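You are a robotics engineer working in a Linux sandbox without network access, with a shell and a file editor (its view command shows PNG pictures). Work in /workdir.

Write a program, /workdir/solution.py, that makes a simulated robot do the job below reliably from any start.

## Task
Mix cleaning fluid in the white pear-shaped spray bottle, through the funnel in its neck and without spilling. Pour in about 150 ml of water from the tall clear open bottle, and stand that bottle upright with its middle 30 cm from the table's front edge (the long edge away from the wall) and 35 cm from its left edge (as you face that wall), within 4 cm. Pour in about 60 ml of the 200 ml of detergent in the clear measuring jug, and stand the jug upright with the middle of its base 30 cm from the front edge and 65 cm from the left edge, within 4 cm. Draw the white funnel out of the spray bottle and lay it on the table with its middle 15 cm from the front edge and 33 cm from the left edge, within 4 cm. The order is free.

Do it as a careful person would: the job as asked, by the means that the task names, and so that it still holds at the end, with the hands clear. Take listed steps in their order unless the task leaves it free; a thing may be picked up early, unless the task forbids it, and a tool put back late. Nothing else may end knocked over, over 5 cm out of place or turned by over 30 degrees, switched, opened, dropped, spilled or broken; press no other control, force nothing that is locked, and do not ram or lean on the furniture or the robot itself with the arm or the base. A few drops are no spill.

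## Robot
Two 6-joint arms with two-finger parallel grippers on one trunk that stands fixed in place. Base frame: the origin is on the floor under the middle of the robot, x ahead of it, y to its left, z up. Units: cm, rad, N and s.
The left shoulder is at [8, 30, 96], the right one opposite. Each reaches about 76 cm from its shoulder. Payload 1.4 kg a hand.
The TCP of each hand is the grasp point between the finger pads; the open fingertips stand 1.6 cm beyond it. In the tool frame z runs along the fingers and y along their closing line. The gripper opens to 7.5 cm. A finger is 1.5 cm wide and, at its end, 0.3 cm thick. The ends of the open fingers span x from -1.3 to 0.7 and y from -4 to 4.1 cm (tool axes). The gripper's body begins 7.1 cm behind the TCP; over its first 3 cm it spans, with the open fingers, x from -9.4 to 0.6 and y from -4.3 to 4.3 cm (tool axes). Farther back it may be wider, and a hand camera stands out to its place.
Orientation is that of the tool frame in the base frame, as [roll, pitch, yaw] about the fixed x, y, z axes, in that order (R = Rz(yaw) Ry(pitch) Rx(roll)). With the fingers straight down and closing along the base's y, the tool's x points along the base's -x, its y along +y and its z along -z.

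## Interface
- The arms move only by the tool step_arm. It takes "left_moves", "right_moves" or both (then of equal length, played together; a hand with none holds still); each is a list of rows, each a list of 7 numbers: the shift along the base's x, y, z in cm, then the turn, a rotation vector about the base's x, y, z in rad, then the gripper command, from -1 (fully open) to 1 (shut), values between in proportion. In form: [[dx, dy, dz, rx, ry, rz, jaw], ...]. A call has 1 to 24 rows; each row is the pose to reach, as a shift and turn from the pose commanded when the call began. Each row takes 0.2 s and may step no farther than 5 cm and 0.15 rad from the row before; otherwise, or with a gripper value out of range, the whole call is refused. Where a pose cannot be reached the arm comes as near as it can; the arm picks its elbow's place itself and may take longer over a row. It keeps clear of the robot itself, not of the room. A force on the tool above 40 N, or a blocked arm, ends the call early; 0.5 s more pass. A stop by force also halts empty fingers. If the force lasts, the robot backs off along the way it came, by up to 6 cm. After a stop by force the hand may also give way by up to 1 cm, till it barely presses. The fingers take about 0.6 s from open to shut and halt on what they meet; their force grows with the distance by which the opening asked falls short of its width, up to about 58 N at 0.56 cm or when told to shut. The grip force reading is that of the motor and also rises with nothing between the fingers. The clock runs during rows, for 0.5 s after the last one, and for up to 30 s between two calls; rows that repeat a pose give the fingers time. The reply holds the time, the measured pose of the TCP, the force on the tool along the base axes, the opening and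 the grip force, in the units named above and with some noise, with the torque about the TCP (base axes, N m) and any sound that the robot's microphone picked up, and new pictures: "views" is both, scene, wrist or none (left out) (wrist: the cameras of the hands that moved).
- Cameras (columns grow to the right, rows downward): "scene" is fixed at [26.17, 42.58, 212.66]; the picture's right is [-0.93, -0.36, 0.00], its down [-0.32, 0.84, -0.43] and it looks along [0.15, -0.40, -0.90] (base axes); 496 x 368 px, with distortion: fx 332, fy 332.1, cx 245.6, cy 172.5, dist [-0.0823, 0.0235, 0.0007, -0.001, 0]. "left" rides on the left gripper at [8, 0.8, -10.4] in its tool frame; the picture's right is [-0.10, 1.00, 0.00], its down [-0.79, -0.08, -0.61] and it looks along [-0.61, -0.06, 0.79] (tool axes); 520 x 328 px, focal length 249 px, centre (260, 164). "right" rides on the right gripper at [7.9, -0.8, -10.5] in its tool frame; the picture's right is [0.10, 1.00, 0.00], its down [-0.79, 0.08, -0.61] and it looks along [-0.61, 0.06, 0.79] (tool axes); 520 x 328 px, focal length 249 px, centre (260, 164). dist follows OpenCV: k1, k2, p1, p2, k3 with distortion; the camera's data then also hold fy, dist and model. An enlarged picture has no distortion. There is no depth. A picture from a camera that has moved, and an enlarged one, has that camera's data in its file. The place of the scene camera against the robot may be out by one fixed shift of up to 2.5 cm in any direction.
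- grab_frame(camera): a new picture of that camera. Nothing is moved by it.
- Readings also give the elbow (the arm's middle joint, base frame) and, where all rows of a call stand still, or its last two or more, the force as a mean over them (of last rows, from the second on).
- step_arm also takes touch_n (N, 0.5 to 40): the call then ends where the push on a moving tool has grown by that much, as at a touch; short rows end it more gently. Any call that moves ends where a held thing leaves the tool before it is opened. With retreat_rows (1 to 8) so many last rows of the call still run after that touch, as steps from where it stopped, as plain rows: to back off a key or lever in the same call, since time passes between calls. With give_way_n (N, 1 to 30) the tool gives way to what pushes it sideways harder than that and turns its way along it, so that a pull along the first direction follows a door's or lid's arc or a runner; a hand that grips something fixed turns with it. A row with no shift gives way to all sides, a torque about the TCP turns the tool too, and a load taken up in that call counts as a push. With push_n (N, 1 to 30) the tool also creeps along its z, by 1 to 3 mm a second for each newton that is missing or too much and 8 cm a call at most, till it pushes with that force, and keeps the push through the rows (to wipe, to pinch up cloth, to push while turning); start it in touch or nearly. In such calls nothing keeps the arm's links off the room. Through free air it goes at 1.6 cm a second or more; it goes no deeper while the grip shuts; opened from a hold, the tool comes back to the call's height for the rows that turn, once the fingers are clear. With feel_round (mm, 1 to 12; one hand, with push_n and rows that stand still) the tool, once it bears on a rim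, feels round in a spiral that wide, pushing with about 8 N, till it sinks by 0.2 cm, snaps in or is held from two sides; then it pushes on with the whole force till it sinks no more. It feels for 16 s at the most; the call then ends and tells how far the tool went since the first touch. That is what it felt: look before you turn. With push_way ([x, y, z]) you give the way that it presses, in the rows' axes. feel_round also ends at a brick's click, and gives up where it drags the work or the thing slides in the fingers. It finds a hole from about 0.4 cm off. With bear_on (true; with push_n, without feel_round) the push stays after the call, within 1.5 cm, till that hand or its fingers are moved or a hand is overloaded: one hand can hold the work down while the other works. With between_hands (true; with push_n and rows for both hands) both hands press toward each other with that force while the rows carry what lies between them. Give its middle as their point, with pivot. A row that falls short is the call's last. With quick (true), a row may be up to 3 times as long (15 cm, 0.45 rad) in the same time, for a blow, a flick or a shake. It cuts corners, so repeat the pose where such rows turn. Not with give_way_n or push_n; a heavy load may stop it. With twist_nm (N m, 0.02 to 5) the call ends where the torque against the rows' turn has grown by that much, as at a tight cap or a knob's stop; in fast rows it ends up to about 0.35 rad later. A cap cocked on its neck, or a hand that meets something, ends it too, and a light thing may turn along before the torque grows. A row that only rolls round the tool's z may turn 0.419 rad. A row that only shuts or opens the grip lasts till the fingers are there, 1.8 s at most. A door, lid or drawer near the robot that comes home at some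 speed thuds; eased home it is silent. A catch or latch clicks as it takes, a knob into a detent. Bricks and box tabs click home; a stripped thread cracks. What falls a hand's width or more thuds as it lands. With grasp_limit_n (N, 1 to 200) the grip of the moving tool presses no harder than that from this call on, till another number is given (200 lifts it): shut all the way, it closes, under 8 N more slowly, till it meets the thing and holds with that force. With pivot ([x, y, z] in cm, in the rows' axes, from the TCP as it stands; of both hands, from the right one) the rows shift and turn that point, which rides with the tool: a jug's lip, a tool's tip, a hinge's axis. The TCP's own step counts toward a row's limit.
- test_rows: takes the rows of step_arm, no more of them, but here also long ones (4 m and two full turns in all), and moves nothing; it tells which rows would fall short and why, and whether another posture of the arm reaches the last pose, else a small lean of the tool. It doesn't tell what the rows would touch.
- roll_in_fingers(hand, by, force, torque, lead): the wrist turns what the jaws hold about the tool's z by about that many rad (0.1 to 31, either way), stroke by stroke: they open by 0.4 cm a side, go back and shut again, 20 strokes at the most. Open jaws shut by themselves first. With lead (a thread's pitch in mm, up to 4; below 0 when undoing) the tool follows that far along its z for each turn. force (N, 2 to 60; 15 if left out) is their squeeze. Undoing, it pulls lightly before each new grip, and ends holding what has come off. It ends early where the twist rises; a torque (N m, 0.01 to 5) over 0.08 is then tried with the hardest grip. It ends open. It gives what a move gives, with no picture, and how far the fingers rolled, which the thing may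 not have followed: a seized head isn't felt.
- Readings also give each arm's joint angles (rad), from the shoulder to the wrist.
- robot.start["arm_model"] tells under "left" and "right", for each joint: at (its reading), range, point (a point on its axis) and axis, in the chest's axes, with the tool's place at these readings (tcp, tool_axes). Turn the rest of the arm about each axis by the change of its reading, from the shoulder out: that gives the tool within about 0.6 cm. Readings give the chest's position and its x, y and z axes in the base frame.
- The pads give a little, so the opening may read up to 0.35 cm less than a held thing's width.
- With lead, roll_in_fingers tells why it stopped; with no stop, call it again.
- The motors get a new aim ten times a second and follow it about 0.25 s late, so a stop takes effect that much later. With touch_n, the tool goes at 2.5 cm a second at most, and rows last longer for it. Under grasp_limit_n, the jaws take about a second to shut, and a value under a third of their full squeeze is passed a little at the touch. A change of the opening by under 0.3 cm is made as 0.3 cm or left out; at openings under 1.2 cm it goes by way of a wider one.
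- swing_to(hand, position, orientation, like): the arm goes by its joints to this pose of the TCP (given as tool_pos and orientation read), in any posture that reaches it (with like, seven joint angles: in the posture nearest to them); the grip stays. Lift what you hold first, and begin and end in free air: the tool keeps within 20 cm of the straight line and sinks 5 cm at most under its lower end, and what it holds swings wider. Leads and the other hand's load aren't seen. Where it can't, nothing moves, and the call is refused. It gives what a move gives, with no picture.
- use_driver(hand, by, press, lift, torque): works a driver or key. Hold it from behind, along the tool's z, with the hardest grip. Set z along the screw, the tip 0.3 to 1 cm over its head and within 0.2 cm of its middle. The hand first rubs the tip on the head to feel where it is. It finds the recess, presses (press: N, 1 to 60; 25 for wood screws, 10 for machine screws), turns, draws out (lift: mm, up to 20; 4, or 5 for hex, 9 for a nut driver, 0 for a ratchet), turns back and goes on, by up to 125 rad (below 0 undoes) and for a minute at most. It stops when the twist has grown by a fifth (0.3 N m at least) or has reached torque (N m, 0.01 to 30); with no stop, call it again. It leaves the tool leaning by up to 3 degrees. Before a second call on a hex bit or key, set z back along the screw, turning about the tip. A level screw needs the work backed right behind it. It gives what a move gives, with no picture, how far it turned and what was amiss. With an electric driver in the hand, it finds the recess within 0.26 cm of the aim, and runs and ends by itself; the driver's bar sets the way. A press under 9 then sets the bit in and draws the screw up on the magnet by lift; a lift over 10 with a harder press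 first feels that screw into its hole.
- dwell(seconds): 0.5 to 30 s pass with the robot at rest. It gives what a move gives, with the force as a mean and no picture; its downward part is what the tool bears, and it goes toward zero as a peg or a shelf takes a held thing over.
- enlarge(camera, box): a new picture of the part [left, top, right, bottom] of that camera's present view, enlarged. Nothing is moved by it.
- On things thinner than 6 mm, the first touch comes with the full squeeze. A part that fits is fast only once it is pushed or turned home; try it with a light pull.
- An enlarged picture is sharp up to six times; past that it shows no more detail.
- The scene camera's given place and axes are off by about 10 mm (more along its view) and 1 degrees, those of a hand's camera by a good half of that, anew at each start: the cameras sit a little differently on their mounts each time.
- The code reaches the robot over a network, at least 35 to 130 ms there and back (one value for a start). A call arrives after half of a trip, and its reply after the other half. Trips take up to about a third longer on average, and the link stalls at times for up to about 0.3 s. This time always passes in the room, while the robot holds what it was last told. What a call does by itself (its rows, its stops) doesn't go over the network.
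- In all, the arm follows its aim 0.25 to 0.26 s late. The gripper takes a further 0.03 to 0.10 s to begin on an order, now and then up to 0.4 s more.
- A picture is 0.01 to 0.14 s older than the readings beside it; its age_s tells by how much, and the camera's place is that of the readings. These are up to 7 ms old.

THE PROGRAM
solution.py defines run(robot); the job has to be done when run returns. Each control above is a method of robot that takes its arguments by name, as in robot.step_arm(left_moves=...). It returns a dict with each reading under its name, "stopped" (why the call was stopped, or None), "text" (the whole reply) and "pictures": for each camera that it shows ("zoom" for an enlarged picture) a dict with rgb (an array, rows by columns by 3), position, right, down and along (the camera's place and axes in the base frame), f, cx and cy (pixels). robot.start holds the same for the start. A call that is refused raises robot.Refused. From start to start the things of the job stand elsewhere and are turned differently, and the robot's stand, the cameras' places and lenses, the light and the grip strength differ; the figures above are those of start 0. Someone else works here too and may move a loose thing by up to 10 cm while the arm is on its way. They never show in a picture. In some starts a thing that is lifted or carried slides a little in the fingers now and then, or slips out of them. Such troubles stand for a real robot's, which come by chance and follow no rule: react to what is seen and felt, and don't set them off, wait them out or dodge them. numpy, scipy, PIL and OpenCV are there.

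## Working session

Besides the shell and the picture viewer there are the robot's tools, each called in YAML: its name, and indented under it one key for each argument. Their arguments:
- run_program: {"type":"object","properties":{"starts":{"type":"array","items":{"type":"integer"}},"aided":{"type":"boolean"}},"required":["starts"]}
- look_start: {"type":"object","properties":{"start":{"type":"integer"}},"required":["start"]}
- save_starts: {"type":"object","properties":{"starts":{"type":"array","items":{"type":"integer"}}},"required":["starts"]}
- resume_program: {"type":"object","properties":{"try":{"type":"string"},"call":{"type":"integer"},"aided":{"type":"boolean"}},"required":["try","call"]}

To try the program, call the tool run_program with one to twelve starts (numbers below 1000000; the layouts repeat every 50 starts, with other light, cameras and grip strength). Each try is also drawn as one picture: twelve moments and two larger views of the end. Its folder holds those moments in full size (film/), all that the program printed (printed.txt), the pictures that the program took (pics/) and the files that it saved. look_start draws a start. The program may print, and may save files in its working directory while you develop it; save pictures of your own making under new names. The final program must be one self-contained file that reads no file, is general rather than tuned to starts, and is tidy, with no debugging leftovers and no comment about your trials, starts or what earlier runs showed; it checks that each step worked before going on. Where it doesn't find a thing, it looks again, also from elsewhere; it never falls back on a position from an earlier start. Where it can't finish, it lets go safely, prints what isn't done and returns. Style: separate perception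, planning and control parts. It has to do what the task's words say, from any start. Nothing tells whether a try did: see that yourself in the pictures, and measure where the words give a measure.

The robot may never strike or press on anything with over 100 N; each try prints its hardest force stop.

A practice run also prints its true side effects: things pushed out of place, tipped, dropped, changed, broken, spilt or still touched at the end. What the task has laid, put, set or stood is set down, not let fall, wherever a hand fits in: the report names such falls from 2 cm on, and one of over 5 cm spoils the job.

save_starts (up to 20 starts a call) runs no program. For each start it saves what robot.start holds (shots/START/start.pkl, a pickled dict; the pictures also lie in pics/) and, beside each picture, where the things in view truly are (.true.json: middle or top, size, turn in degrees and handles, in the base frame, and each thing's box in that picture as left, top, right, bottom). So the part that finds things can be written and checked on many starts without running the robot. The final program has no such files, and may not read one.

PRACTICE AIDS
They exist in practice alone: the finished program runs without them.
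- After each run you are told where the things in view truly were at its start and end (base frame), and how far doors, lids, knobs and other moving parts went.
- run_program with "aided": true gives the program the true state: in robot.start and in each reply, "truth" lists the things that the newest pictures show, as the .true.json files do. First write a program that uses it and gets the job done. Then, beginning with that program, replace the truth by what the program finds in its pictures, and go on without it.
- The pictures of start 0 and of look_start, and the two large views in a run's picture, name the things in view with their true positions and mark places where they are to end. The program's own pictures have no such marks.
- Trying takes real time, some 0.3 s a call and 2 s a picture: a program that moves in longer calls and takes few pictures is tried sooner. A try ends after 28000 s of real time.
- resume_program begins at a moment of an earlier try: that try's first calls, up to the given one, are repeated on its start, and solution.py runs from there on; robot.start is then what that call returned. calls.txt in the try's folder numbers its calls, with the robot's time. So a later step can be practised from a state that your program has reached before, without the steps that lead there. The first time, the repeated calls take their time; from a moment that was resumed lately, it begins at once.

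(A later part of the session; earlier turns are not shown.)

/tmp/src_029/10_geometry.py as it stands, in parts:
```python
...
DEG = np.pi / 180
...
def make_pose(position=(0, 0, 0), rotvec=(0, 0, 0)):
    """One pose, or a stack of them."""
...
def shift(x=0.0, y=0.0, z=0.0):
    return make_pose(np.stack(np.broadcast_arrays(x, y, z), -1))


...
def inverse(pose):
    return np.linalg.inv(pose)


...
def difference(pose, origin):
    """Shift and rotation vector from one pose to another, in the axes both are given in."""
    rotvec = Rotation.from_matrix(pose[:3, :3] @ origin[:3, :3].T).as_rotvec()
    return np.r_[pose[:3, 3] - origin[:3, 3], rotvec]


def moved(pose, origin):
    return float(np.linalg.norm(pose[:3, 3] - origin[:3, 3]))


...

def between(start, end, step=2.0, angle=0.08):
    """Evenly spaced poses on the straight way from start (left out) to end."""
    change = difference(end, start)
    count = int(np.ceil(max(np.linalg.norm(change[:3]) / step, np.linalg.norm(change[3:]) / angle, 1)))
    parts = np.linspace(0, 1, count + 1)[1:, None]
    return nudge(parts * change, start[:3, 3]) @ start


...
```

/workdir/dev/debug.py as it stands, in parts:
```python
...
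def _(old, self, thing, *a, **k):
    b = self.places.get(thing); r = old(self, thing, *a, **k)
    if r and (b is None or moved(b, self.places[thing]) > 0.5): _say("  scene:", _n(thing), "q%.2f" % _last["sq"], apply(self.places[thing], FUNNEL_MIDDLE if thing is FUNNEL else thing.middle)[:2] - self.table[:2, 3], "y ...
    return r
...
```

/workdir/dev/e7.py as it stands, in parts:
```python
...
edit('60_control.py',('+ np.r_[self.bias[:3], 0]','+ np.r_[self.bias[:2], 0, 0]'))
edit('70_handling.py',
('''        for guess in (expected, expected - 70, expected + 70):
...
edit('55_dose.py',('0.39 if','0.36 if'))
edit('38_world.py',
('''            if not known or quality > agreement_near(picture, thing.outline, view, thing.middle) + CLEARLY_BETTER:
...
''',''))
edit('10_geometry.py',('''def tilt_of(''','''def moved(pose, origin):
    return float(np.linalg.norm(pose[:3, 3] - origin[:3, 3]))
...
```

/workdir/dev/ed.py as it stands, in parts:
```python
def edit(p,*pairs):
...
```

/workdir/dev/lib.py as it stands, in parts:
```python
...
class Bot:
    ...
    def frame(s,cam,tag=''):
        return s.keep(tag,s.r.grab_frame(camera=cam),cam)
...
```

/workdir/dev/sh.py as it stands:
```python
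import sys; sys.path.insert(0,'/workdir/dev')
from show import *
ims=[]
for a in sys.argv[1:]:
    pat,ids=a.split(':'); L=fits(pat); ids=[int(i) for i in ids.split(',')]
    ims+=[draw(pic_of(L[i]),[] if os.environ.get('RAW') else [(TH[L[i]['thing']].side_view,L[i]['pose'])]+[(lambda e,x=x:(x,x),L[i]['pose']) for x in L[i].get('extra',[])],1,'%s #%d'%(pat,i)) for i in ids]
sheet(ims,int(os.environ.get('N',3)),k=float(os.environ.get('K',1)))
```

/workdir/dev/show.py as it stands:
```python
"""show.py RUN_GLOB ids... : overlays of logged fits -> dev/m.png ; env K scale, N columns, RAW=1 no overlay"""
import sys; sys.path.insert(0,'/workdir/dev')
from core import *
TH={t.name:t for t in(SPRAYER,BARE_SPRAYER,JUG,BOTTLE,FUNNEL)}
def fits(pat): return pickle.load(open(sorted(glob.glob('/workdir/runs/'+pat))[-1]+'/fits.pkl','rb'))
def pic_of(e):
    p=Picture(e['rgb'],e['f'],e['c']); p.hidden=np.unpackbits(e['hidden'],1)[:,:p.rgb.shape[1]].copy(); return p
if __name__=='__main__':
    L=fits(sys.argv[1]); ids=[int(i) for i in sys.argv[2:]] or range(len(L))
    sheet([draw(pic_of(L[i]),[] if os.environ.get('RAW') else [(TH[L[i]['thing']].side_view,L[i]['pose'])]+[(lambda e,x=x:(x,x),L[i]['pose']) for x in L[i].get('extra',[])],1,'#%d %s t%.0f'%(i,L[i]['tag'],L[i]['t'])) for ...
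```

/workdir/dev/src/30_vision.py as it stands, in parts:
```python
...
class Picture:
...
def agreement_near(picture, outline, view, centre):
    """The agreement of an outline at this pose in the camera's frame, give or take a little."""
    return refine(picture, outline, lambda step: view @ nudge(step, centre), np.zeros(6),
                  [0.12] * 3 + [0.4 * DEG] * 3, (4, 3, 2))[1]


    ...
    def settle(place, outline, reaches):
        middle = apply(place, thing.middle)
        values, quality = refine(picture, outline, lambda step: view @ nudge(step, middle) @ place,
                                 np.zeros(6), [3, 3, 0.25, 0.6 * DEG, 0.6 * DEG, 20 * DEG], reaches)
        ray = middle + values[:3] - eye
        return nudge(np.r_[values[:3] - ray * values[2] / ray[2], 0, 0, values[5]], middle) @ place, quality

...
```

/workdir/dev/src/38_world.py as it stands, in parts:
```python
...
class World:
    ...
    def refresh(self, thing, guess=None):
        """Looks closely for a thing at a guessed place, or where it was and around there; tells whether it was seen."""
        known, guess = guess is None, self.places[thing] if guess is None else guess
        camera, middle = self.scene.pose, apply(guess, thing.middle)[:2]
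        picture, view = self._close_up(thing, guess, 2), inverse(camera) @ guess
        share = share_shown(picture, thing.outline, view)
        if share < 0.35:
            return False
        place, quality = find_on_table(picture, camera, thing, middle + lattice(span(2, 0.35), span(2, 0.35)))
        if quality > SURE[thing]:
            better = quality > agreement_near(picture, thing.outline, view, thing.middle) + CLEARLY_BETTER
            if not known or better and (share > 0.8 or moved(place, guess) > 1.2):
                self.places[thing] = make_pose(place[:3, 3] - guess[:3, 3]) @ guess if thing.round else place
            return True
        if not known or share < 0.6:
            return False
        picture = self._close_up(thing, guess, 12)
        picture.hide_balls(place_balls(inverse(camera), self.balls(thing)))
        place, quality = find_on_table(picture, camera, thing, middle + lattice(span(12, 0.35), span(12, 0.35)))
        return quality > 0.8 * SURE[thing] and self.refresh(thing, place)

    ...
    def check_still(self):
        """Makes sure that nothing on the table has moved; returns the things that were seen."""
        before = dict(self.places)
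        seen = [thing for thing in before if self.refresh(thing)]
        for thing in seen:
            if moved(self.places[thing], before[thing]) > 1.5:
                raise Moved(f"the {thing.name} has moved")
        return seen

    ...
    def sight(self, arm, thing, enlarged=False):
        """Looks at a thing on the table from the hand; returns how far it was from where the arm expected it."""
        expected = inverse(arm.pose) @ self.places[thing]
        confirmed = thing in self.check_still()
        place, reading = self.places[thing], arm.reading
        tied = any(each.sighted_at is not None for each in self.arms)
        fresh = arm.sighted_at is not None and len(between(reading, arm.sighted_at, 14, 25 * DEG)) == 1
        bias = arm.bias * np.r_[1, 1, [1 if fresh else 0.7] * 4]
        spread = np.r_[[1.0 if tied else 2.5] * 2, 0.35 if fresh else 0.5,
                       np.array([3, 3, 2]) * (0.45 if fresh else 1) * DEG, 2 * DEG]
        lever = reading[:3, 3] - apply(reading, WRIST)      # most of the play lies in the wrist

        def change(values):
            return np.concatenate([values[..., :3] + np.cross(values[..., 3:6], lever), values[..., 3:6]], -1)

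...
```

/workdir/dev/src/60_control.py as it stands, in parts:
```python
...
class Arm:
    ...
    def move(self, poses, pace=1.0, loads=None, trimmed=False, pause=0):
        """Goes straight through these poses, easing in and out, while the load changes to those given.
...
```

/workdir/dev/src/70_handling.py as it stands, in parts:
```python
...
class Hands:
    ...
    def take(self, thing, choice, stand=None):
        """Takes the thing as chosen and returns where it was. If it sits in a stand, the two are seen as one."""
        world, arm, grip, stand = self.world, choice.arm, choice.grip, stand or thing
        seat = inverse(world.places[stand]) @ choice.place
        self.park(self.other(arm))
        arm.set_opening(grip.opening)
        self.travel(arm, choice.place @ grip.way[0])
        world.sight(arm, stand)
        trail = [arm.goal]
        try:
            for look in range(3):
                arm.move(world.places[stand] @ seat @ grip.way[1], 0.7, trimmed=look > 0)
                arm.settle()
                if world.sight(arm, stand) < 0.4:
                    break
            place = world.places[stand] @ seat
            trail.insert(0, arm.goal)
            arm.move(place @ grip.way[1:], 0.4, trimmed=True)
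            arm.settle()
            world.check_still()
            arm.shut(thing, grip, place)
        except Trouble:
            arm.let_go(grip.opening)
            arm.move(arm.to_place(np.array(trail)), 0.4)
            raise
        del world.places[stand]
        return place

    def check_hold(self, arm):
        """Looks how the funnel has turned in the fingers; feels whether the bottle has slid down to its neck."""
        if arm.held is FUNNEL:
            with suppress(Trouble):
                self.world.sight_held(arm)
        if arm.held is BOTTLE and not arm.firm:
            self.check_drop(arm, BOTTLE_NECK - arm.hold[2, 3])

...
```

```bash
cd /workdir; for s in 33 21 20 28 27 13; do echo == $s; grep "sight\|T shut\|T end\|TROUBLE\| shut [lr]" runs/031_start$s/debug.txt | cut -c1-150 ; done
```

```text
== 33
 15.8 sight right S #0 q0.49/0.49/0.09 surprise 3.25 bias [-1.  -1.3 -0.8] [-1.9  2.5 -0.1]
 20.6 sight right S #1 q0.50/0.50/0.14 surprise 0.64 bias [-0.9 -1.4 -1.1] [-2.6  2.4 -0.2]
 24.6 sight right S #2 q0.52/0.52/0.52 surprise 0.09 bias [-0.9 -1.4 -1. ] [-2.5  2.3 -0.2]
 31.4 shut right F 0.38 [ 50.   -2.9 114.4] az30 pitch27 off [0.1 0.1 0. ] [0.4 0.1 0.1] trim [ 0.1  0.1 -0.3] [-0.2  0.6  0.1]
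 31.4   T shut S [0.  0.1 0. ] 0 -101.0 F [0.  0.1 0.1] 1 -102.0 miss [0.  0.1 0. ] [0.2 0.3 0.1]
 37.8   T end S [0.1 0.1 0. ] 0 -101.0 F [-1.3  0.4  6.1] 8 -101.0 miss [-0.1  0.   0.1] [-0.1 -0.2  0.1]
== 21
 15.3 sight right S #0 q0.63/0.63/0.08 surprise 5.86 bias [-0.1 -2.1 -2.2] [-1.3  8.7 -0.5]
 19.0 TROUBLE the right hand does not see the spray bottle with the funnel
 32.5 sight left S #4 q0.69/0.69/0.39 surprise 1.24 bias [-0.8 -1.6 -0.1] [ 1.8 -1.7 -0.7]
 36.2 sight left S #6 q0.69/0.69/0.64 surprise 0.16 bias [-1.1 -1.4  0.1] [ 2.1 -2.7 -0.7]
 41.7 TROUBLE the left arm does not reach that far
 58.1 sight right S #7 q0.70/0.70/0.06 surprise 2.02 bias [ 1.  -2.  -2.6] [ 1.5  7.4 -0.7]
 61.4 sight right S #8 q0.62/0.62/0.23 surprise 0.29 bias [ 0.9 -1.8 -2.8] [ 1.5  7.3 -0.6]
 67.5 shut right F 0.32 [ 54.6   0.  114.4] az18 pitch19 off [0.1 0.2 0.2] [ 0.1 -0.5  0.5] trim [ 0.3 -0.1 -0.3] [-0.9  0.3  0.2]
 67.5   T shut S [0.  0.1 0.1] 0 99.0 F [-0.1  0.1  0. ] 4 96.0 miss [ 0.1 -0.1  0.2] [-0.5 -0.   0.4]
 73.7   T end S [0.2 0.  0. ] 0 98.0 F [-0.9  0.1  5.8] 10 97.0 miss [0.  0.1 0.2] [ 0.1 -0.3  0. ]
== 20
 15.2 sight right S #0 q0.54/0.54/0.11 surprise 1.03 bias [-1.  -0.6  0.5] [ 0.3 -1.  -0.1]
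 18.3 sight right S #1 q0.57/0.57/0.51 surprise 0.37 bias [-1.  -0.4  0.4] [ 0.5 -0.5 -0.1]
 26.0 shut right F 0.45 [ 48.6  -7.7 114.6] az-6 pitch26 off [ 0.1 -0.   0.2] [ 0.6 -0.5 -0.2] trim [-0.1 -0.1 -0.1] [-0.1  0.3 -0.2]
 26.0   T shut S [ 0.1 -0.1  0.1] 0 180.0 F [ 0.3 -0.2  0.3] 1 180.0 miss [ 0.1 -0.   0.2] [ 0.6 -0.4 -0.2]
 31.1   T end S [ 0.  -0.3  0. ] 0 178.0 F [-0.6 -0.9  5.9] 7 179.0 miss [ 0.2 -0.1 -0.4] [-0.1  0.6  0. ]
== 28
 15.4 sight right S #0 q0.60/0.60/0.08 surprise 2.51 bias [-0.3  1.   1.3] [ 1.  -3.6  0.3]
 19.6 sight right S #2 q0.56/0.56/0.44 surprise 0.23 bias [-0.1  1.3  1.1] [ 0.6 -3.3  0.3]
 26.6 shut right F 0.53 [ 58.5  -6.2 114.5] az42 pitch19 off [ 0.2 -0.2  0.3] [-0.4 -0.3  0.1] trim [ 0.2  0.2 -0.5] [-0.6  0.8  0.1]
 26.6   T shut S [ 0.5 -0.3  0.1] 0 -95.0 F [ 0.5 -0.3  0. ] 5 -92.0 miss [0.2 0.  0.3] [-0.1 -0.6  0.1]
 33.1   T end S [ 0.4 -0.4  0. ] 0 -95.0 F [-1.2  0.6  6.3] 12 -93.0 miss [-0.1  0.   0.2] [-0.3 -0.3 -0.2]
== 27
 15.0 sight right S #0 q0.66/0.66/0.08 surprise 3.87 bias [ 1.8 -1.6 -1.5] [-3.4  4.6 -0.3]
 18.0 sight right S #1 q0.75/0.75/0.23 surprise 0.64 bias [ 1.9 -1.2 -1.8] [-3.2  5.2 -0.2]
 22.2 sight right S #2 q0.73/0.73/0.73 surprise 0.12 bias [ 1.9 -1.2 -2. ] [-3.2  5.2 -0.2]
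 29.3 shut right F 0.39 [ 56.5  -9.8 114.3] az-17 pitch19 off [ 0.1 -0.1  0.1] [-0.1 -0.4  0.2] trim [ 0.3  0.1 -0.2] [ 0.   0.2 -0. ]
 29.3   T shut S [0.  0.  0.1] 0 -89.0 F [0.  0.  0.1] 3 -88.0 miss [0.1 0.1 0.1] [ 0.4 -0.   0.2]
 35.3   T end S [-0.1 -0.5  0. ] 0 -88.0 F [-0.8 -1.   5.8] 10 -88.0 miss [-0.  -0.1  0. ] [ 0.   0.1 -0.2]
== 13
 15.7 sight left S #0 q0.61/0.61/0.13 surprise 3.27 bias [-1.2  2.5 -0.2] [-0.4  2.1  0.4]
 19.5 sight left S #1 q0.57/0.57/0.60 surprise 0.37 bias [-1.   2.3 -0.4] [-0.3  2.9  0.4]
 27.9 shut left F 0.53 [ 50.4  -4.6 114.4] az-47 pitch26 off [-0.1 -0.1 -0. ] [-0.4 -0.1  0.1] trim [-0.3  0.   0.5] [-0.  -0.3 -0.1]
 27.9   T shut S [ 0.2 -0.3  0. ] 0 -88.0 F [ 0.1 -0.2  0. ] 2 -88.0 miss [ 0.1  0.  -0. ] [ 0.4 -0.2  0.1]
 33.3   T end S [ 0.1 -0.3  0. ] 0 -88.0 F [-0.9 -0.4  5.1] 8 -89.0 miss [ 0.2 -0.  -0.7] [-0.1  0.8  0.2]
```

```bash
cd /workdir; sed -n 6,22p runs/031_start21/debug.txt | cut -c1-170; N=3 python dev/sh.py 031_start21:0,1,2,3,6,8
```

```text
  8.0 plan draw the funnel right cost 0.9 [ 52.3  -1.3 114.4] az44 pitch26
 15.3 sight right S #0 q0.63/0.63/0.08 surprise 5.86 bias [-0.1 -2.1 -2.2] [-1.3  8.7 -0.5]
 19.0   weak scene fit S [56.41 -2.86] q0.31 #1
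 19.0   weak scene fit S [56.44 -2.9 ] q0.38 #2
 19.0 TROUBLE the right hand does not see the spray bottle with the funnel
 19.0   failed fit #3 q0.33/0.33/0.55
 19.0 let go right [ 52.4  -1.4 116.8] az45 pitch20 miss [ 0.1 -0.   0. ] [ 0.2 -0.2  0.1] trim [0.4 0.3 0.1] [-0.  -0.1 -0. ] None
 21.8    sprang [0. 0. 0.] [ 0.1 -0.   0.1]
 27.8 plan draw the funnel left cost 1.7 [ 58.2  -0.  114.2] az-34 pitch19
 32.5 sight left S #4 q0.69/0.69/0.39 surprise 1.24 bias [-0.8 -1.6 -0.1] [ 1.8 -1.7 -0.7]
 36.2   weak scene fit W [55.17 22.9 ] q0.36 #5
 36.2 sight left S #6 q0.69/0.69/0.64 surprise 0.16 bias [-1.1 -1.4  0.1] [ 2.1 -2.7 -0.7]
 41.7   lead 4.9 [-0.3 -0.2 -4.9] [ 4.6  7.  -0.7] friction 1.0
 41.7 TROUBLE the left arm does not reach that far
 41.7 let go left [ 57.1  -1.7 113.7] az9 pitch14 miss [ 0.5  0.1 -2.9] [2.8 2.1 0.9] trim [ 0.4 -0.3 -0.3] [-0.1  0.4  0.1] None
 42.7    sprang [ 0.  0. -0.] [ 0.  0. -0.]
 53.4 plan draw the funnel right cost 2.6 [ 54.4   0.1 114.2] az17 pitch19
```

View /workdir/dev/m.png

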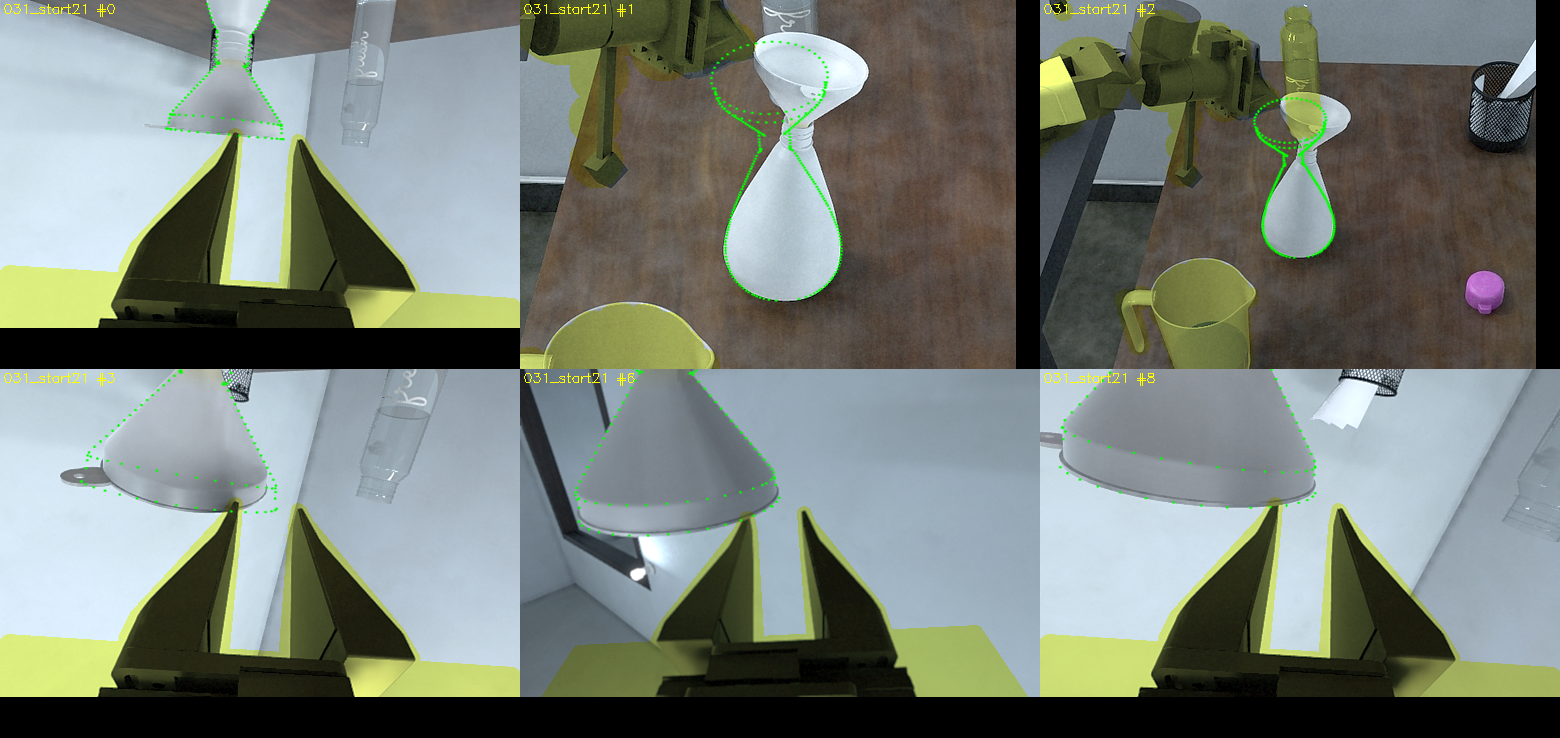

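```bash
cd /workdir/dev; sed -n '/^def moved/,/^def /p;/^def between/,/^def /p' src/10_geometry.py; python - <<'E'
from ed import edit
edit('38_world.py',
('''            if not known or better and (share > 0.8 or moved(place, guess) > 1.2):
                self.places[thing] = make_pose(place[:3, 3] - guess[:3, 3]) @ guess if thing.round else place
''','''            if not known or better and (share > 0.8 or moved(place, guess) > 1.2):
                slid = make_pose(place[:3, 3] - guess[:3, 3]) @ guess
                turned = quality > agreement_near(picture, thing.outline, inverse(camera) @ slid, thing.middle) + 0.04
                self.places[thing] = place if not known or turned and not thing.round else slid
'''),
('''            if moved(self.places[thing], before[thing]) > 1.5:''','''            if not close_to(self.places[thing], before[thing], 1.5, 10 * DEG):'''),
('len(between(reading, arm.sighted_at, 14, 25 * DEG)) == 1','close_to(reading, arm.sighted_at, 14, 25 * DEG)'))
edit('10_geometry.py',('def between(','''def close_to(pose, other, distance, angle):
    return moved(pose, other) < distance and np.linalg.norm(difference(pose, other)[3:]) < angle


def between('''))
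edit('70_handling.py',
(('        world.sight(arm, stand)\n        trail','            place = world.places[stand] @ seat'),'''        self._home_in(arm, stand, seat @ grip.way[0], 0.8)
        trail = [arm.goal]
        try:
            arm.move(shift(z=np.array([0.8, 0])) @ world.places[stand] @ seat @ grip.way[1], 0.7, trimmed=True)
            arm.settle()
            self._home_in(arm, stand, seat @ grip.way[1], 0.4)
'''),
('''    def check_hold(''','''    def _home_in(self, arm, thing, pose, within):
        """Looks at the thing and puts the hand right, till it has this pose in the thing's frame."""
        for _ in range(3):
            if self.world.sight(arm, thing) < within:
                return
            arm.move(self.world.places[thing] @ pose, 0.7, trimmed=True)
            arm.settle()

    def check_hold('''))
edit('./debug.py',('moved(b, self.places[thing]) > 0.5','not close_to(b, self.places[thing], 0.5, 0.1)'))
E
cd ..; bash dev/build.sh dev; python -c "import solution"
```

```text
def moved(pose, origin):
    return float(np.linalg.norm(pose[:3, 3] - origin[:3, 3]))


def tilt_of(pose):
def between(start, end, step=2.0, angle=0.08):
    """Evenly spaced poses on the straight way from start (left out) to end."""
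    change = difference(end, start)
    count = int(np.ceil(max(np.linalg.norm(change[:3]) / step, np.linalg.norm(change[3:]) / angle, 1)))
    parts = np.linspace(0, 1, count + 1)[1:, None]
    return nudge(parts * change, start[:3, 3]) @ start


def resample(points, spacing):
2331 lines
```

run_program:
  starts: [28,29,33,21,34,35]
  aided: true

```text
start 28: the program ran to its end; ended at 986 s after 1066 calls; force stops 0; side effects: water bottle is still touched; picture: runs/032_start28/film.png
truly, at the start (base frame, cm): water bottle middle [53.5, 12.5, 103.4], turned 50.0 degrees; spray bottle middle [55.0, -4.0, 100.2], turned -90.0 degrees; brown table top [74.5, -15.0, 92.0], turned -90.0 degrees; measuring jug middle [45.5, -30.6, 99.2], turned -175.0 degrees; funnel middle [55.0, -3.1, 109.4], turned -90.0 degrees; spray head middle [65.3, -42.0, 93.5], turned to -0.0 degrees (shut 0.0, open 360.0)
truly, at the end (base frame, cm): water bottle middle [26.8, 36.1, 103.0], turned 79.0 degrees; spray bottle middle [55.0, -4.0, 100.2], turned -90.0 degrees; brown table top [74.5, -15.0, 92.0], turned -90.0 degrees; measuring jug middle [65.3, -21.8, 99.2], turned -75.0 degrees; funnel middle [55.0, -3.1, 109.5], turned -90.0 degrees; spray head middle [65.3, -42.0, 93.5], turned to -0.0 degrees (shut 0.0, open 360.0)
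truly, parts that move: spray head turns from 0 (shut) to 360 (open) degrees: -0 at the start, -0 to -0 on the way, -0 at the end; spray head trigger turns from 0 (shut) to 20 (open) degrees: -0 at the start, -0 to -0 on the way, -0 at the end; spray nozzle turns from 0 (shut) to 180 (open) degrees: 90 at the start, 90 to 90 on the way, 90 at the end; dip tube turns from 0 (shut) to 60 (open) degrees: -0.4 at the start, -0.4 to -0.4 on the way, -0.4 at the end; dip tube turns from 0 (shut) to 60 (open) degrees: -0 at the start, -0 to -0 on the way, -0 at the end; dip tube turns from 0 (shut) to 60 (open) degrees: -0.4 at the start, -0.4 to -0.4 on the way, -0.4 at the end
Trying again, as the left arm stopped: something is in its way.
Trying again, as the left arm stopped: something is in its way.
Trying again, as the water bottle slid in the fingers.
Trying again, as the water bottle slid in the fingers.
Trying again, as the left arm stopped: something is in its way.
Trying again, as the left arm stopped: something is in its way.
Trying again, as the left arm stopped: something is in its way.
Giving up, as the water bottle could not be dealt with.
Poured about 43 ml of water.
Poured about 58 ml of detergent.
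Not done: pouring the water, putting the water bottle in its place, putting the funnel in its place.

start 29: the program ran to its end; ended at 609 s after 507 calls; force stops 0; side effects: none; picture: runs/032_start29/film.png
truly, at the start (base frame, cm): water bottle middle [51.6, 19.3, 103.4], turned -143.0 degrees; spray bottle middle [50.0, 1.0, 100.2], turned -90.0 degrees; brown table top [69.5, -10.0, 92.0], turned -90.0 degrees; measuring jug middle [42.7, -15.0, 99.2], turned 174.0 degrees; funnel middle [50.0, 1.9, 109.4], turned -90.0 degrees; spray head middle [60.3, -37.0, 93.5], turned to -0.0 degrees (shut 0.0, open 360.0); spray nozzle middle [62.7, -41.2, 93.0], turned to 90.0 degrees (shut 0.0, open 180.0); spray head collar middle [63.1, -34.6, 93.8], turned 130.0 degrees; spray head trigger middle [64.6, -38.3, 93.4], turned to -0.0 degrees (shut 0.0, open 20.0)
truly, at the end (base frame, cm): water bottle middle [59.6, 14.6, 103.4], turned -161.0 degrees; spray bottle middle [50.1, 0.9, 100.2], turned -92.0 degrees; brown table top [69.5, -10.0, 92.0], turned -90.0 degrees; measuring jug middle [59.2, -16.0, 99.2], turned -57.0 degrees; funnel middle [45.1, 16.3, 94.2], turned -23.0 degrees; spray head middle [60.3, -37.0, 93.5], turned to -0.0 degrees (shut 0.0, open 360.0); spray head collar middle [63.1, -34.6, 93.8], turned 130.0 degrees; spray nozzle middle [62.7, -41.2, 93.0], turned to 90.0 degrees (shut 0.0, open 180.0); spray head trigger middle [64.6, -38.3, 93.4], turned to -0.0 degrees (shut 0.0, open 20.0)
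truly, parts that move: spray head turns from 0 (shut) to 360 (open) degrees: -0 at the start, -0 to -0 on the way, -0 at the end; spray nozzle turns from 0 (shut) to 180 (open) degrees: 90 at the start, 90 to 90 on the way, 90 at the end; spray head trigger turns from 0 (shut) to 20 (open) degrees: -0 at the start, -0 to -0 on the way, -0 at the end; dip tube turns from 0 (shut) to 60 (open) degrees: -0.4 at the start, -0.4 to -0 on the way, -0 at the end
Trying again, as the water bottle slid in the fingers.
Poured about 150 ml of water.
Poured about 59 ml of detergent.
All done.

start 33: the program ran to its end; ended at 405 s after 354 calls; force stops 0; side effects: none; picture: runs/032_start33/film.png
truly, at the start (base frame, cm): water bottle middle [51.5, 22.6, 103.4], turned 174.0 degrees; spray bottle middle [49.2, 2.3, 100.2], turned -103.0 degrees; brown table top [69.5, -10.0, 92.0], turned -90.0 degrees; measuring jug middle [41.3, -21.0, 99.2], turned 85.0 degrees; funnel middle [49.4, 3.2, 109.4], turned -103.0 degrees; spray head middle [60.3, -37.0, 93.5], turned to -0.0 degrees (shut 0.0, open 360.0); spray nozzle middle [62.7, -41.2, 93.0], turned to 90.0 degrees (shut 0.0, open 180.0); spray head collar middle [63.1, -34.6, 93.8], turned 130.0 degrees; spray head trigger middle [64.6, -38.3, 93.4], turned to -0.0 degrees (shut 0.0, open 20.0)
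truly, at the end (base frame, cm): water bottle middle [58.5, 14.8, 103.4], turned 148.0 degrees; spray bottle middle [49.2, 2.3, 100.2], turned -103.0 degrees; brown table top [69.5, -10.0, 92.0], turned -90.0 degrees; measuring jug middle [58.0, -14.0, 99.2], turned 135.0 degrees; funnel middle [42.3, 17.0, 94.2], turned -30.0 degrees; spray head middle [60.3, -37.0, 93.5], turned to -0.0 degrees (shut 0.0, open 360.0); spray head collar middle [63.1, -34.6, 93.8], turned 130.0 degrees; spray nozzle middle [62.7, -41.2, 93.0], turned to 90.0 degrees (shut 0.0, open 180.0); spray head trigger middle [64.6, -38.3, 93.4], turned to -0.0 degrees (shut 0.0, open 20.0)
truly, parts that move: spray head turns from 0 (shut) to 360 (open) degrees: -0 at the start, -0 to -0 on the way, -0 at the end; spray nozzle turns from 0 (shut) to 180 (open) degrees: 90 at the start, 90 to 90 on the way, 90 at the end; spray head trigger turns from 0 (shut) to 20 (open) degrees: -0 at the start, -0 to -0 on the way, -0 at the end; dip tube turns from 0 (shut) to 60 (open) degrees: -0.4 at the start, -0.4 to -0.4 on the way, -0.4 at the end; dip tube turns from 0 (shut) to 60 (open) degrees: -0.4 at the start, -0.4 to -0.4 on the way, -0.4 at the end; dip tube turns from 0 (shut) to 60 (open) degrees: -0 at the start, -0 to -0 on the way, -0 at the end
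Trying again, as the funnel is off its place.
Poured about 166 ml of water.
Poured about 59 ml of detergent.
All done.

start 21: the program ran to its end; ended at 488 s after 458 calls; force stops 0; side effects: none; picture: runs/032_start21/film.png
truly, at the start (base frame, cm): water bottle middle [55.9, 24.3, 103.4], turned -2.0 degrees; spray bottle middle [56.7, -2.9, 100.2], turned 97.0 degrees; brown table top [74.5, -15.0, 92.0], turned -90.0 degrees; measuring jug middle [46.0, -26.7, 99.2], turned -179.0 degrees; funnel middle [56.8, -3.8, 109.4], turned 97.0 degrees; spray head middle [65.3, -42.0, 93.5], turned to -0.0 degrees (shut 0.0, open 360.0); spray nozzle middle [67.7, -46.2, 93.0], turned to 90.0 degrees (shut 0.0, open 180.0); spray head collar middle [68.1, -39.6, 93.8], turned 130.0 degrees
truly, at the end (base frame, cm): water bottle middle [64.4, 9.4, 103.4], turned -24.0 degrees; spray bottle middle [56.4, -2.7, 100.2], turned 98.0 degrees; brown table top [74.5, -15.0, 92.0], turned -90.0 degrees; measuring jug middle [63.3, -20.2, 99.2], turned -64.0 degrees; funnel middle [50.2, 11.7, 94.5], turned 29.0 degrees; spray head middle [65.3, -42.0, 93.5], turned to -0.0 degrees (shut 0.0, open 360.0); spray head collar middle [68.1, -39.6, 93.8], turned 130.0 degrees; spray nozzle middle [67.7, -46.2, 93.0], turned to 90.0 degrees (shut 0.0, open 180.0); spray head trigger middle [69.6, -43.3, 93.4], turned to -0.0 degrees (shut 0.0, open 20.0)
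truly, parts that move: spray head turns from 0 (shut) to 360 (open) degrees: -0 at the start, -0 to -0 on the way, -0 at the end; spray nozzle turns from 0 (shut) to 180 (open) degrees: 90 at the start, 90 to 90 on the way, 90 at the end; spray head trigger turns from 0 (shut) to 20 (open) degrees: -0 at the start, -0 to -0 on the way, -0 at the end
Trying again, as the right arm stopped: something is in its way.
Trying again, as the spray bottle with the funnel has moved.
Poured about 147 ml of water.
Poured about 57 ml of detergent.
All done.

start 34: the program ran to its end; ended at 451 s after 398 calls; force stops 0; side effects: none; picture: runs/032_start34/film.png
truly, at the start (base frame, cm): water bottle middle [57.7, 25.0, 103.4], turned 3.0 degrees; spray bottle middle [55.0, -4.0, 100.2], turned -90.0 degrees; brown table top [74.5, -15.0, 92.0], turned -90.0 degrees; measuring jug middle [54.9, -27.4, 99.2], turned 90.0 degrees; funnel middle [55.0, -3.1, 109.4], turned -90.0 degrees; spray head middle [65.3, -42.0, 93.5], turned to -0.0 degrees (shut 0.0, open 360.0)
truly, at the end (base frame, cm): water bottle middle [65.1, 9.9, 103.4], turned -14.0 degrees; spray bottle middle [55.2, -4.0, 100.2], turned -89.0 degrees; brown table top [74.5, -15.0, 92.0], turned -90.0 degrees; measuring jug middle [63.9, -19.0, 99.2], turned 141.0 degrees; funnel middle [49.6, 11.5, 94.1], turned -21.0 degrees; spray head middle [65.3, -42.0, 93.5], turned to -0.0 degrees (shut 0.0, open 360.0); spray head collar middle [68.1, -39.6, 93.8], turned 130.0 degrees; spray nozzle middle [67.7, -46.2, 93.0], turned to 90.0 degrees (shut 0.0, open 180.0); spray head trigger middle [69.6, -43.3, 93.4], turned to -0.0 degrees (shut 0.0, open 20.0)
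truly, parts that move: spray head turns from 0 (shut) to 360 (open) degrees: -0 at the start, -0 to -0 on the way, -0 at the end; spray nozzle turns from 0 (shut) to 180 (open) degrees: 90 at the start, 90 to 90 on the way, 90 at the end; dip tube turns from 0 (shut) to 60 (open) degrees: 0 at the start, 0 to 0 on the way, 0 at the end; spray head trigger turns from 0 (shut) to 20 (open) degrees: -0 at the start, -0 to -0 on the way, -0 at the end; dip tube turns from 0 (shut) to 60 (open) degrees: -0 at the start, -0 to -0 on the way, -0 at the end; dip tube turns from 0 (shut) to 60 (open) degrees: -0.6 at the start, -0.6 to -0.6 on the way, -0.6 at the end; dip tube turns from 0 (shut) to 60 (open) degrees: -0 at the start, -0 to -0 on the way, -0 at the end
Trying again, as the water bottle slid in the fingers.
Poured about 142 ml of water.
Poured about 58 ml of detergent.
All done.

start 35: the program ran to its end; ended at 381 s after 350 calls; force stops 0; side effects: none; picture: runs/032_start35/film.png
truly, at the start (base frame, cm): water bottle middle [57.2, 21.0, 103.4], turned -33.0 degrees; spray bottle middle [58.4, -1.5, 100.2], turned 176.0 degrees; brown table top [74.5, -15.0, 92.0], turned -90.0 degrees; measuring jug middle [48.3, -24.5, 99.2], turned 173.0 degrees; funnel middle [59.3, -1.6, 109.4], turned 176.0 degrees; spray head middle [65.3, -42.0, 93.5], turned to -0.0 degrees (shut 0.0, open 360.0); spray nozzle middle [67.7, -46.2, 93.0], turned to 90.0 degrees (shut 0.0, open 180.0)
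truly, at the end (base frame, cm): water bottle middle [64.4, 9.6, 103.4], turned -65.0 degrees; spray bottle middle [58.4, -1.5, 100.2], turned 176.0 degrees; brown table top [74.5, -15.0, 92.0], turned -90.0 degrees; measuring jug middle [64.7, -22.0, 99.2], turned -63.0 degrees; funnel middle [49.7, 11.0, 94.1], turned -171.0 degrees; spray head middle [65.3, -42.0, 93.5], turned to -0.0 degrees (shut 0.0, open 360.0); spray head collar middle [68.1, -39.6, 93.8], turned 130.0 degrees; spray nozzle middle [67.7, -46.2, 93.0], turned to 90.0 degrees (shut 0.0, open 180.0); spray head trigger middle [69.6, -43.3, 93.4], turned to -0.0 degrees (shut 0.0, open 20.0)
truly, parts that move: spray head turns from 0 (shut) to 360 (open) degrees: -0 at the start, -0 to -0 on the way, -0 at the end; spray nozzle turns from 0 (shut) to 180 (open) degrees: 90 at the start, 90 to 90 on the way, 90 at the end; spray head trigger turns from 0 (shut) to 20 (open) degrees: -0 at the start, -0 to -0 on the way, -0 at the end; dip tube turns from 0 (shut) to 60 (open) degrees: -0.4 at the start, -0.4 to -0.4 on the way, -0.4 at the end; dip tube turns from 0 (shut) to 60 (open) degrees: 0 at the start, 0 to 0 on the way, 0 at the end; dip tube turns from 0 (shut) to 60 (open) degrees: -0 at the start, -0 to -0 on the way, -0 at the end; dip tube turns from 0 (shut) to 60 (open) degrees: -0.6 at the start, -0.6 to -0.6 on the way, -0.6 at the end; dip tube turns from 0 (shut) to 60 (open) degrees: -0 at the start, -0 to -0 on the way, -0 at the end
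Poured about 152 ml of water.
Poured about 60 ml of detergent.
All done.
```

```bash
cd /workdir; sed -n 7,34p runs/032_start28/debug.txt | cut -c1-230; echo; grep -n -B3 -A3 "STAY" runs/032_start21/debug.txt | cut -c1-230; grep -n "swing" runs/032_start28/calls.txt | head -12
```

```text
 14.5 sight left W #0 q0.77/0.77/-0.07 surprise 5.22 bias [ 1.3  2.1 -2.2] [3.7 7.5 0.7]
 18.5 sight left W #1 q0.73/0.73/0.59 surprise 0.50 bias [ 1.7  2.  -2.4] [4.  8.  0.7]
 22.5 sight left W #2 q0.82/0.82/0.45 surprise 1.10 bias [ 2.3  1.3 -2.9] [3.8 8.7 0.6]
 25.5 sight left W #3 q0.83/0.83/0.82 surprise 0.21 bias [ 2.5  1.3 -3. ] [3.3 8.3 0.6]
 33.2 shut left W 5.61 [ 54.7  13.6 103.7] az-19 pitch11 off [ 0.1 -0.1  0. ] [ 0.1 -0.1  0.1] trim [ 0.1  0.  -0.3] [ 0.6  0.4 -0. ]
 36.6   text: ['stopped in row 11 (left hand): the arm was blocked; the commanded pose is now the measured one']
 36.6   lead 6.6 [ 0.5 -0.3  6.6] [ -4.1 -10.7  -0.1] friction 1.0
 37.4 drop -0.0 foot believed 93.8 true [93.4, 116.6] #4
 44.5 stance [32. 18.] eye [ 29. -41. 114.]
 49.1 sight right S #5 q0.59/0.65/0.21 surprise 2.39 bias [0.7 0.4 1.4] [-3.1 -4.1  1.7]
 49.1 watch W #6 q0.62/0.60/0.23 in tool [0.4 1.  0.2] [-0.3 -0.1  2.1] tilt 0.4/4 err [ 0.  -0.4  0.6]
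 55.1   TRUESLIDE W [-2.1  2.1  0.3] 5.56 5.56 tilt 44.4/41 err [ 0.  -0.5  0.6]
 55.1 watch W #8 q0.64/0.73/0.40 in tool [-0.4  0.8  0.2] [-0.6 -1.8  3.4] tilt 44.4/41 err [-0.1 -0.4  0.6]
 60.8   TRUESLIDE W [ 2.1 -1.8 -0.3] 5.56 5.56 tilt 1.0/3 err [ 0.7 -0.   0.3]
 60.8   gauge yaws [0, 20, 0, 0]
 63.3 GAUGE W #9 279.5 c0.89 expected 270
 63.3 watch W #10 q0.66/0.65/0.48 in tool [ 0.3  0.  -0. ] [-0.2  1.8  0.8] tilt 0.8/3 err [ 0.7 -0.1  0.4]
 68.6   TRUESLIDE W [-2.4  1.8  0.2] 5.56 5.56 tilt 44.2/44 err [0.7 0.  0.2]
 68.6 watch W #12 q0.65/0.72/0.71 in tool [0.2 0.  0. ] [-0.1  0.1  0.6] tilt 44.2/44 err [0.7 0.  0.2]
 68.6 DOSE fill 279.5 c0.89
 90.2 watch W #14 q0.68/0.72/0.72 in tool [-0.   0.4 -0.1] [ 0.  -0.2 -0.1] tilt 46.2/46 err [ 0.6 -0.3  0.3]
 96.1   TRUESLIDE W [ 2.7 -2.  -0.2] 5.56 5.56 tilt 1.3/4 err [ 0.7 -0.2  0.4]
 96.1   gauge yaws [0, 20, 0, 0]
 99.5 GAUGE W #15 261.8 c0.82 expected 217
 99.5 watch W #16 q0.65/0.63/0.29 in tool [ 0.4 -0.   0.2] [-0.1  1.7  0.4] tilt 3.7/2 err [0.6 0.  0.5]
105.7   TRUESLIDE W [-2.6  1.8  0.3] 5.56 5.56 tilt 44.3/44 err [0.8 0.  0.2]
105.7 watch W #18 q0.67/0.74/0.74 in tool [0. 0. 0.] [-0.  -0.1  0.2] tilt 44.3/44 err [0.8 0.  0.2]
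105.7 DOSE aimed 79.6 tilt 79.8/80 err [0.4 0.3 0.2] left 261.8 c0.82 poured 17.7 lag 1.2

65-262.6   text: ['stopped in row 3 (right hand): the arm was blocked; the commanded pose is now the measured one']
66-262.6   lead 7.2 [-2.2 -0.8  6.8] [  5.  -11.4   0.2] friction 1.1
67-265.1   move right [ 57.4 -15.  134.2] az-1 pitch-11 miss [ 0.4 -2.1 -0.7] [9.6 2.6 1.4] load [3.57]
68:271.0 STAY lead [-1.  -0.3  4. ] [ 3.1 -6.5  0.2] joints [0.333, 0.264, 0.0, 1.058, 0.18, 1.922, -0.782] cmd [ 0.33  0.25  1.01  0.12 -0.35 -0.77] [-10.2, -2.5, -12.9] [-0.22, -0.13, -0.07] trim [-0.5 -0.2  1. ] [ 0.8 -1.3 -0.3
69-271.9 TROUBLE the right arm stopped: something is in its way
70-280.6   TRUESLIDE J [ 0.3 -2.6  0.4] 0.96 0.96 tilt 1.2/2 err [ 0.7  0.3 -0.6]
71-289.1   scene: S q0.86 [ 22.69 -47.51] yaw 4 MOVED [-0.  -0.1  0. ] [ 0.   0.  86.7] #45
72-289.1 TROUBLE the spray bottle with the funnel has moved
73:294.2 STAY lead [0.5 0.7 2.8] [ 1.3 -4.1  1.2] joints [-0.098, 0.485, 0.0, 1.36, 0.031, 1.155, -0.215] cmd [-0.09  0.48  1.33 -0.01  0.44 -0.19] [-12.9, 1.1, -7.8] [-0.28, -0.28, -0.07] trim [0. 0. 0.] [0. 0. 0.]
74-295.0 TROUBLE the right arm stopped: something is in its way
75-317.7 let go right [ 46.4  17.6 101.8] az10 pitch18 miss [0.  0.  1.4] [ 3.3 -0.8 -0.7] trim [-0.4 -0.8 -1.4] [-4.   1.5 -0.2] [91.8, 107.7]
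76-318.9    sprang [-0.3 -0.7 -1.4] [-5.2  1.3  0.3]
51:51 37.4 s swing_to
55:55 39.1 s swing_to
56:56 40.0 s swing_to
57:57 40.9 s swing_to
58:58 41.8 s swing_to
59:59 42.8 s swing_to
60:60 43.7 s swing_to
61:61 44.5 s swing_to
69:69 51.5 s swing_to
70:70 52.4 s swing_to
71:71 53.3 s swing_to
72:72 54.2 s swing_to
```

```bash
cd /workdir; grep "STAY" runs/032_start28/debug.txt | sed 's/joints.*cmd//' | cut -c1-170 | head -12; grep -B2 "slid in" runs/032_start{28,29,34}/debug.txt -h | cut -c1-150; grep -h "DOSE a" runs/032_start33/debug.txt | head -5;  grep -h -A8 "let go" runs/032_start33/debug.txt | tail -9 | cut -c1-150; N=3 python dev/sh.py 032_start21:45
```

```text
115.7 STAY lead [-0.3  0.   2.8] [-3.8 -2.4 -1. ]  [-0.63  0.33  1.18  0.24 -0.54 -1.31] [-10.1, 5.7, -10.8] [-0.02, -0.27, 0.11] trim [ 0.  -0.1 -0.1] [-0.3  0.5 -0.4]
209.1 STAY lead [-0.   0.2  3.3] [-1.  -5.5  0.7]  [-0.54  0.36  1.12  0.27  0.2   1.36] [-9.7, 6.4, -10.6] [-0.29, -0.1, -0.09] trim [ 0.2 -0.1 -0.7] [1.  0.2 0.3]
604.4 STAY lead [ 0.2 -0.   3.3] [-0.9 -5.7 -0.1]  [-0.44  0.34  1.08  0.33 -0.13  0.89] [-9.2, 6.0, -10.9] [-0.21, -0.09, -0.05] trim [ 0. -0. -0.] [0. 0. 0.]
686.0 STAY lead [0.2 0.1 3.3] [-0.9 -6.   0.2]  [-0.46  0.34  1.06  0.34 -0.07  0.95] [-8.5, 4.6, -11.5] [-0.2, -0.03, -0.06] trim [ 0. -0. -0.] [0. 0. 0.]
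738.5 STAY lead [0.3 0.  0.5] [-0.4 -1.6 -0.4]  [-0.27  0.24  1.66 -0.35 -0.47  0.1 ] [-2.0, -0.3, 0.3] [0.03, 0.21, 0.07] trim [ 0. -0. -0.] [0. 0. 0.]
740.3 STAY lead [-0.   0.2  0.5] [-0.  -1.4  0.4]  [-0.28  0.21  1.73 -0.41 -0.43  0.09] [4.3, -1.1, 2.1] [-0.06, 0.17, -0.02] trim [0. 0. 0.] [0. 0. 0.]
743.0 STAY lead [ 0.6  0.3 -0.4] [0.3 0.2 1.2]  [-0.28  0.36  1.57 -0.39 -0.25  0.05] [-9.6, 2.3, -1.0] [0.1, 0.03, -0.03] trim [0. 0. 0.] [0. 0. 0.]
747.7 STAY lead [-0.2  0.4  0.2] [-0.2 -0.5  1. ]  [-0.1  -0.29  2.24 -0.45 -0.05 -0.02] [5.3, -1.2, 2.5] [-0.04, -0.02, -0.03] trim [0. 0. 0.] [0. 0. 0.]
750.4 STAY lead [-0.3 -0.5 -0.3] [-0.8  0.7 -0.8]  [-0.34 -0.37  2.3  -0.43  0.01  0.  ] [5.9, 0.3, 4.2] [0.2, 0.13, -0.05] trim [0. 0. 0.] [0. 0. 0.]
754.0 STAY lead [-0.1 -0.7 -0.2] [-0.1  0.6 -1.6]  [-0.63 -0.18  2.16 -0.46  0.01  0.05] [-6.4, 5.4, 0.5] [0.08, 0.03, 0.04] trim [0. 0. 0.] [0. 0. 0.]
757.7 STAY lead [ 0.  -0.5  0.8] [-1.6 -0.6 -0.4]  [-0.91  0.15  1.8  -0.44  0.25  0.04] [-5.3, 7.7, -2.3] [0.01, 0.05, 0.02] trim [0. 0. 0.] [0. 0. 0.]
761.5 STAY lead [-0.3 -0.6  0.1] [-0.9  0.1 -0.5]  [-1.06  0.6   1.18 -0.26  0.37  0.03] [-3.2, 7.8, -0.6] [0.04, -0.03, 0.01] trim [0. 0. 0.] [0. 0. 0.]
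474.3 watch W #77 q0.60/0.47/0.04 in tool [ 0.6  0.3 -0.4] [ 0.2 -2.2 -1.1] tilt 46.3/44 err [0.5 0.1 0.1]
474.3 HOLD [-0.   0.5  0.5] [0. 0. 0.] tilt 46.3/44 err [ 0.2  0.8 -0.1]
474.3 TROUBLE the water bottle slid in the fingers
--
538.1 let go left [ 60.9   9.1 109.6] az-45 pitch10 miss [-0.2  0.   0.1] [-0.1 -0.3  0. ] trim [ 0. -0. -0.] [0. 0. 0.] [91.9, 115.2]
539.4    sprang [-0.  0.  0.] [0.1 0.3 0.1]
541.6 TROUBLE the water bottle slid in the fingers
--
 45.7 let go left [ 55.5  11.5 110.5] az-44 pitch11 miss [-0.1  0.  -0.2] [0.2 0.  0.1] trim [ 0. -0.  0.] [-0. -0.  0.] [91.9, 115.4]
 46.9    sprang [-0. -0.  0.] [ 0.1  0.1 -0.1]
 49.1 TROUBLE the water bottle slid in the fingers
--
 65.0 watch W #12 q0.73/0.80/0.21 in tool [ 0.6  0.3 -1.2] [-0.2 -2.5  1.2] tilt 44.1/42 err [ 1.2 -0.1  0.4]
 65.0 HOLD [-0.  -1.3  0.3] [0. 0. 0.] tilt 44.1/42 err [0.1 0.6 0.4]
 65.0 TROUBLE the water bottle slid in the fingers
 89.7 DOSE aimed 80.7 tilt 80.7/81 err [0.9 0.8 0.2] left 217.8 c0.80 poured 39.9 lag 0.0
123.7 DOSE aimed 84.0 tilt 84.0/84 err [1.  0.7 0.1] left 159.9 c0.93 poured 97.8 lag 0.5
158.2 DOSE aimed 85.6 tilt 86.0/85 err [ 1.7  0.6 -0.2] left 131.3 c0.94 poured 126.4 lag 1.2
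192.7 DOSE aimed 87.0 tilt 87.5/86 err [ 1.8  0.6 -0.2] left 91.7 c0.97 poured 166.0 lag 0.7
266.2 DOSE aimed 70.8 tilt 87.5/86 err [ 1.8  0.6 -0.2] left 179.3 c0.96 poured 19.3 lag -1.2
368.3   weak scene fit S [48.83  0.47] q0.21 #64
368.3   weak scene fit F [45.04 11.45] q0.91 #65
368.3 plan pick the funnel up left cost 0.7 [ 49.8  16.9 100.3] az-30 pitch38
--
398.6 let go left [ 43.6  18.  100.5] az-27 pitch12 miss [ 0.1 -0.   0.3] [ 0.3 -0.3  0.2] trim [ 0. -0. -0.] [-0.  0.  0.] [85.6, 103.1]
399.9    sprang [ 0.   0.  -0.1] [-0.   0.3  0.1]
404.6   weak scene fit F [41.48 11.29] q0.90 #77
404.6   scene: F q0.90 [ 14.28 -32.89] yaw 43 MOVED [-0.6  0.   0. ] [ 5.9 27.4  9. ] #78
404.6   weak scene fit F [41.47 11.29] q0.90 #79
```

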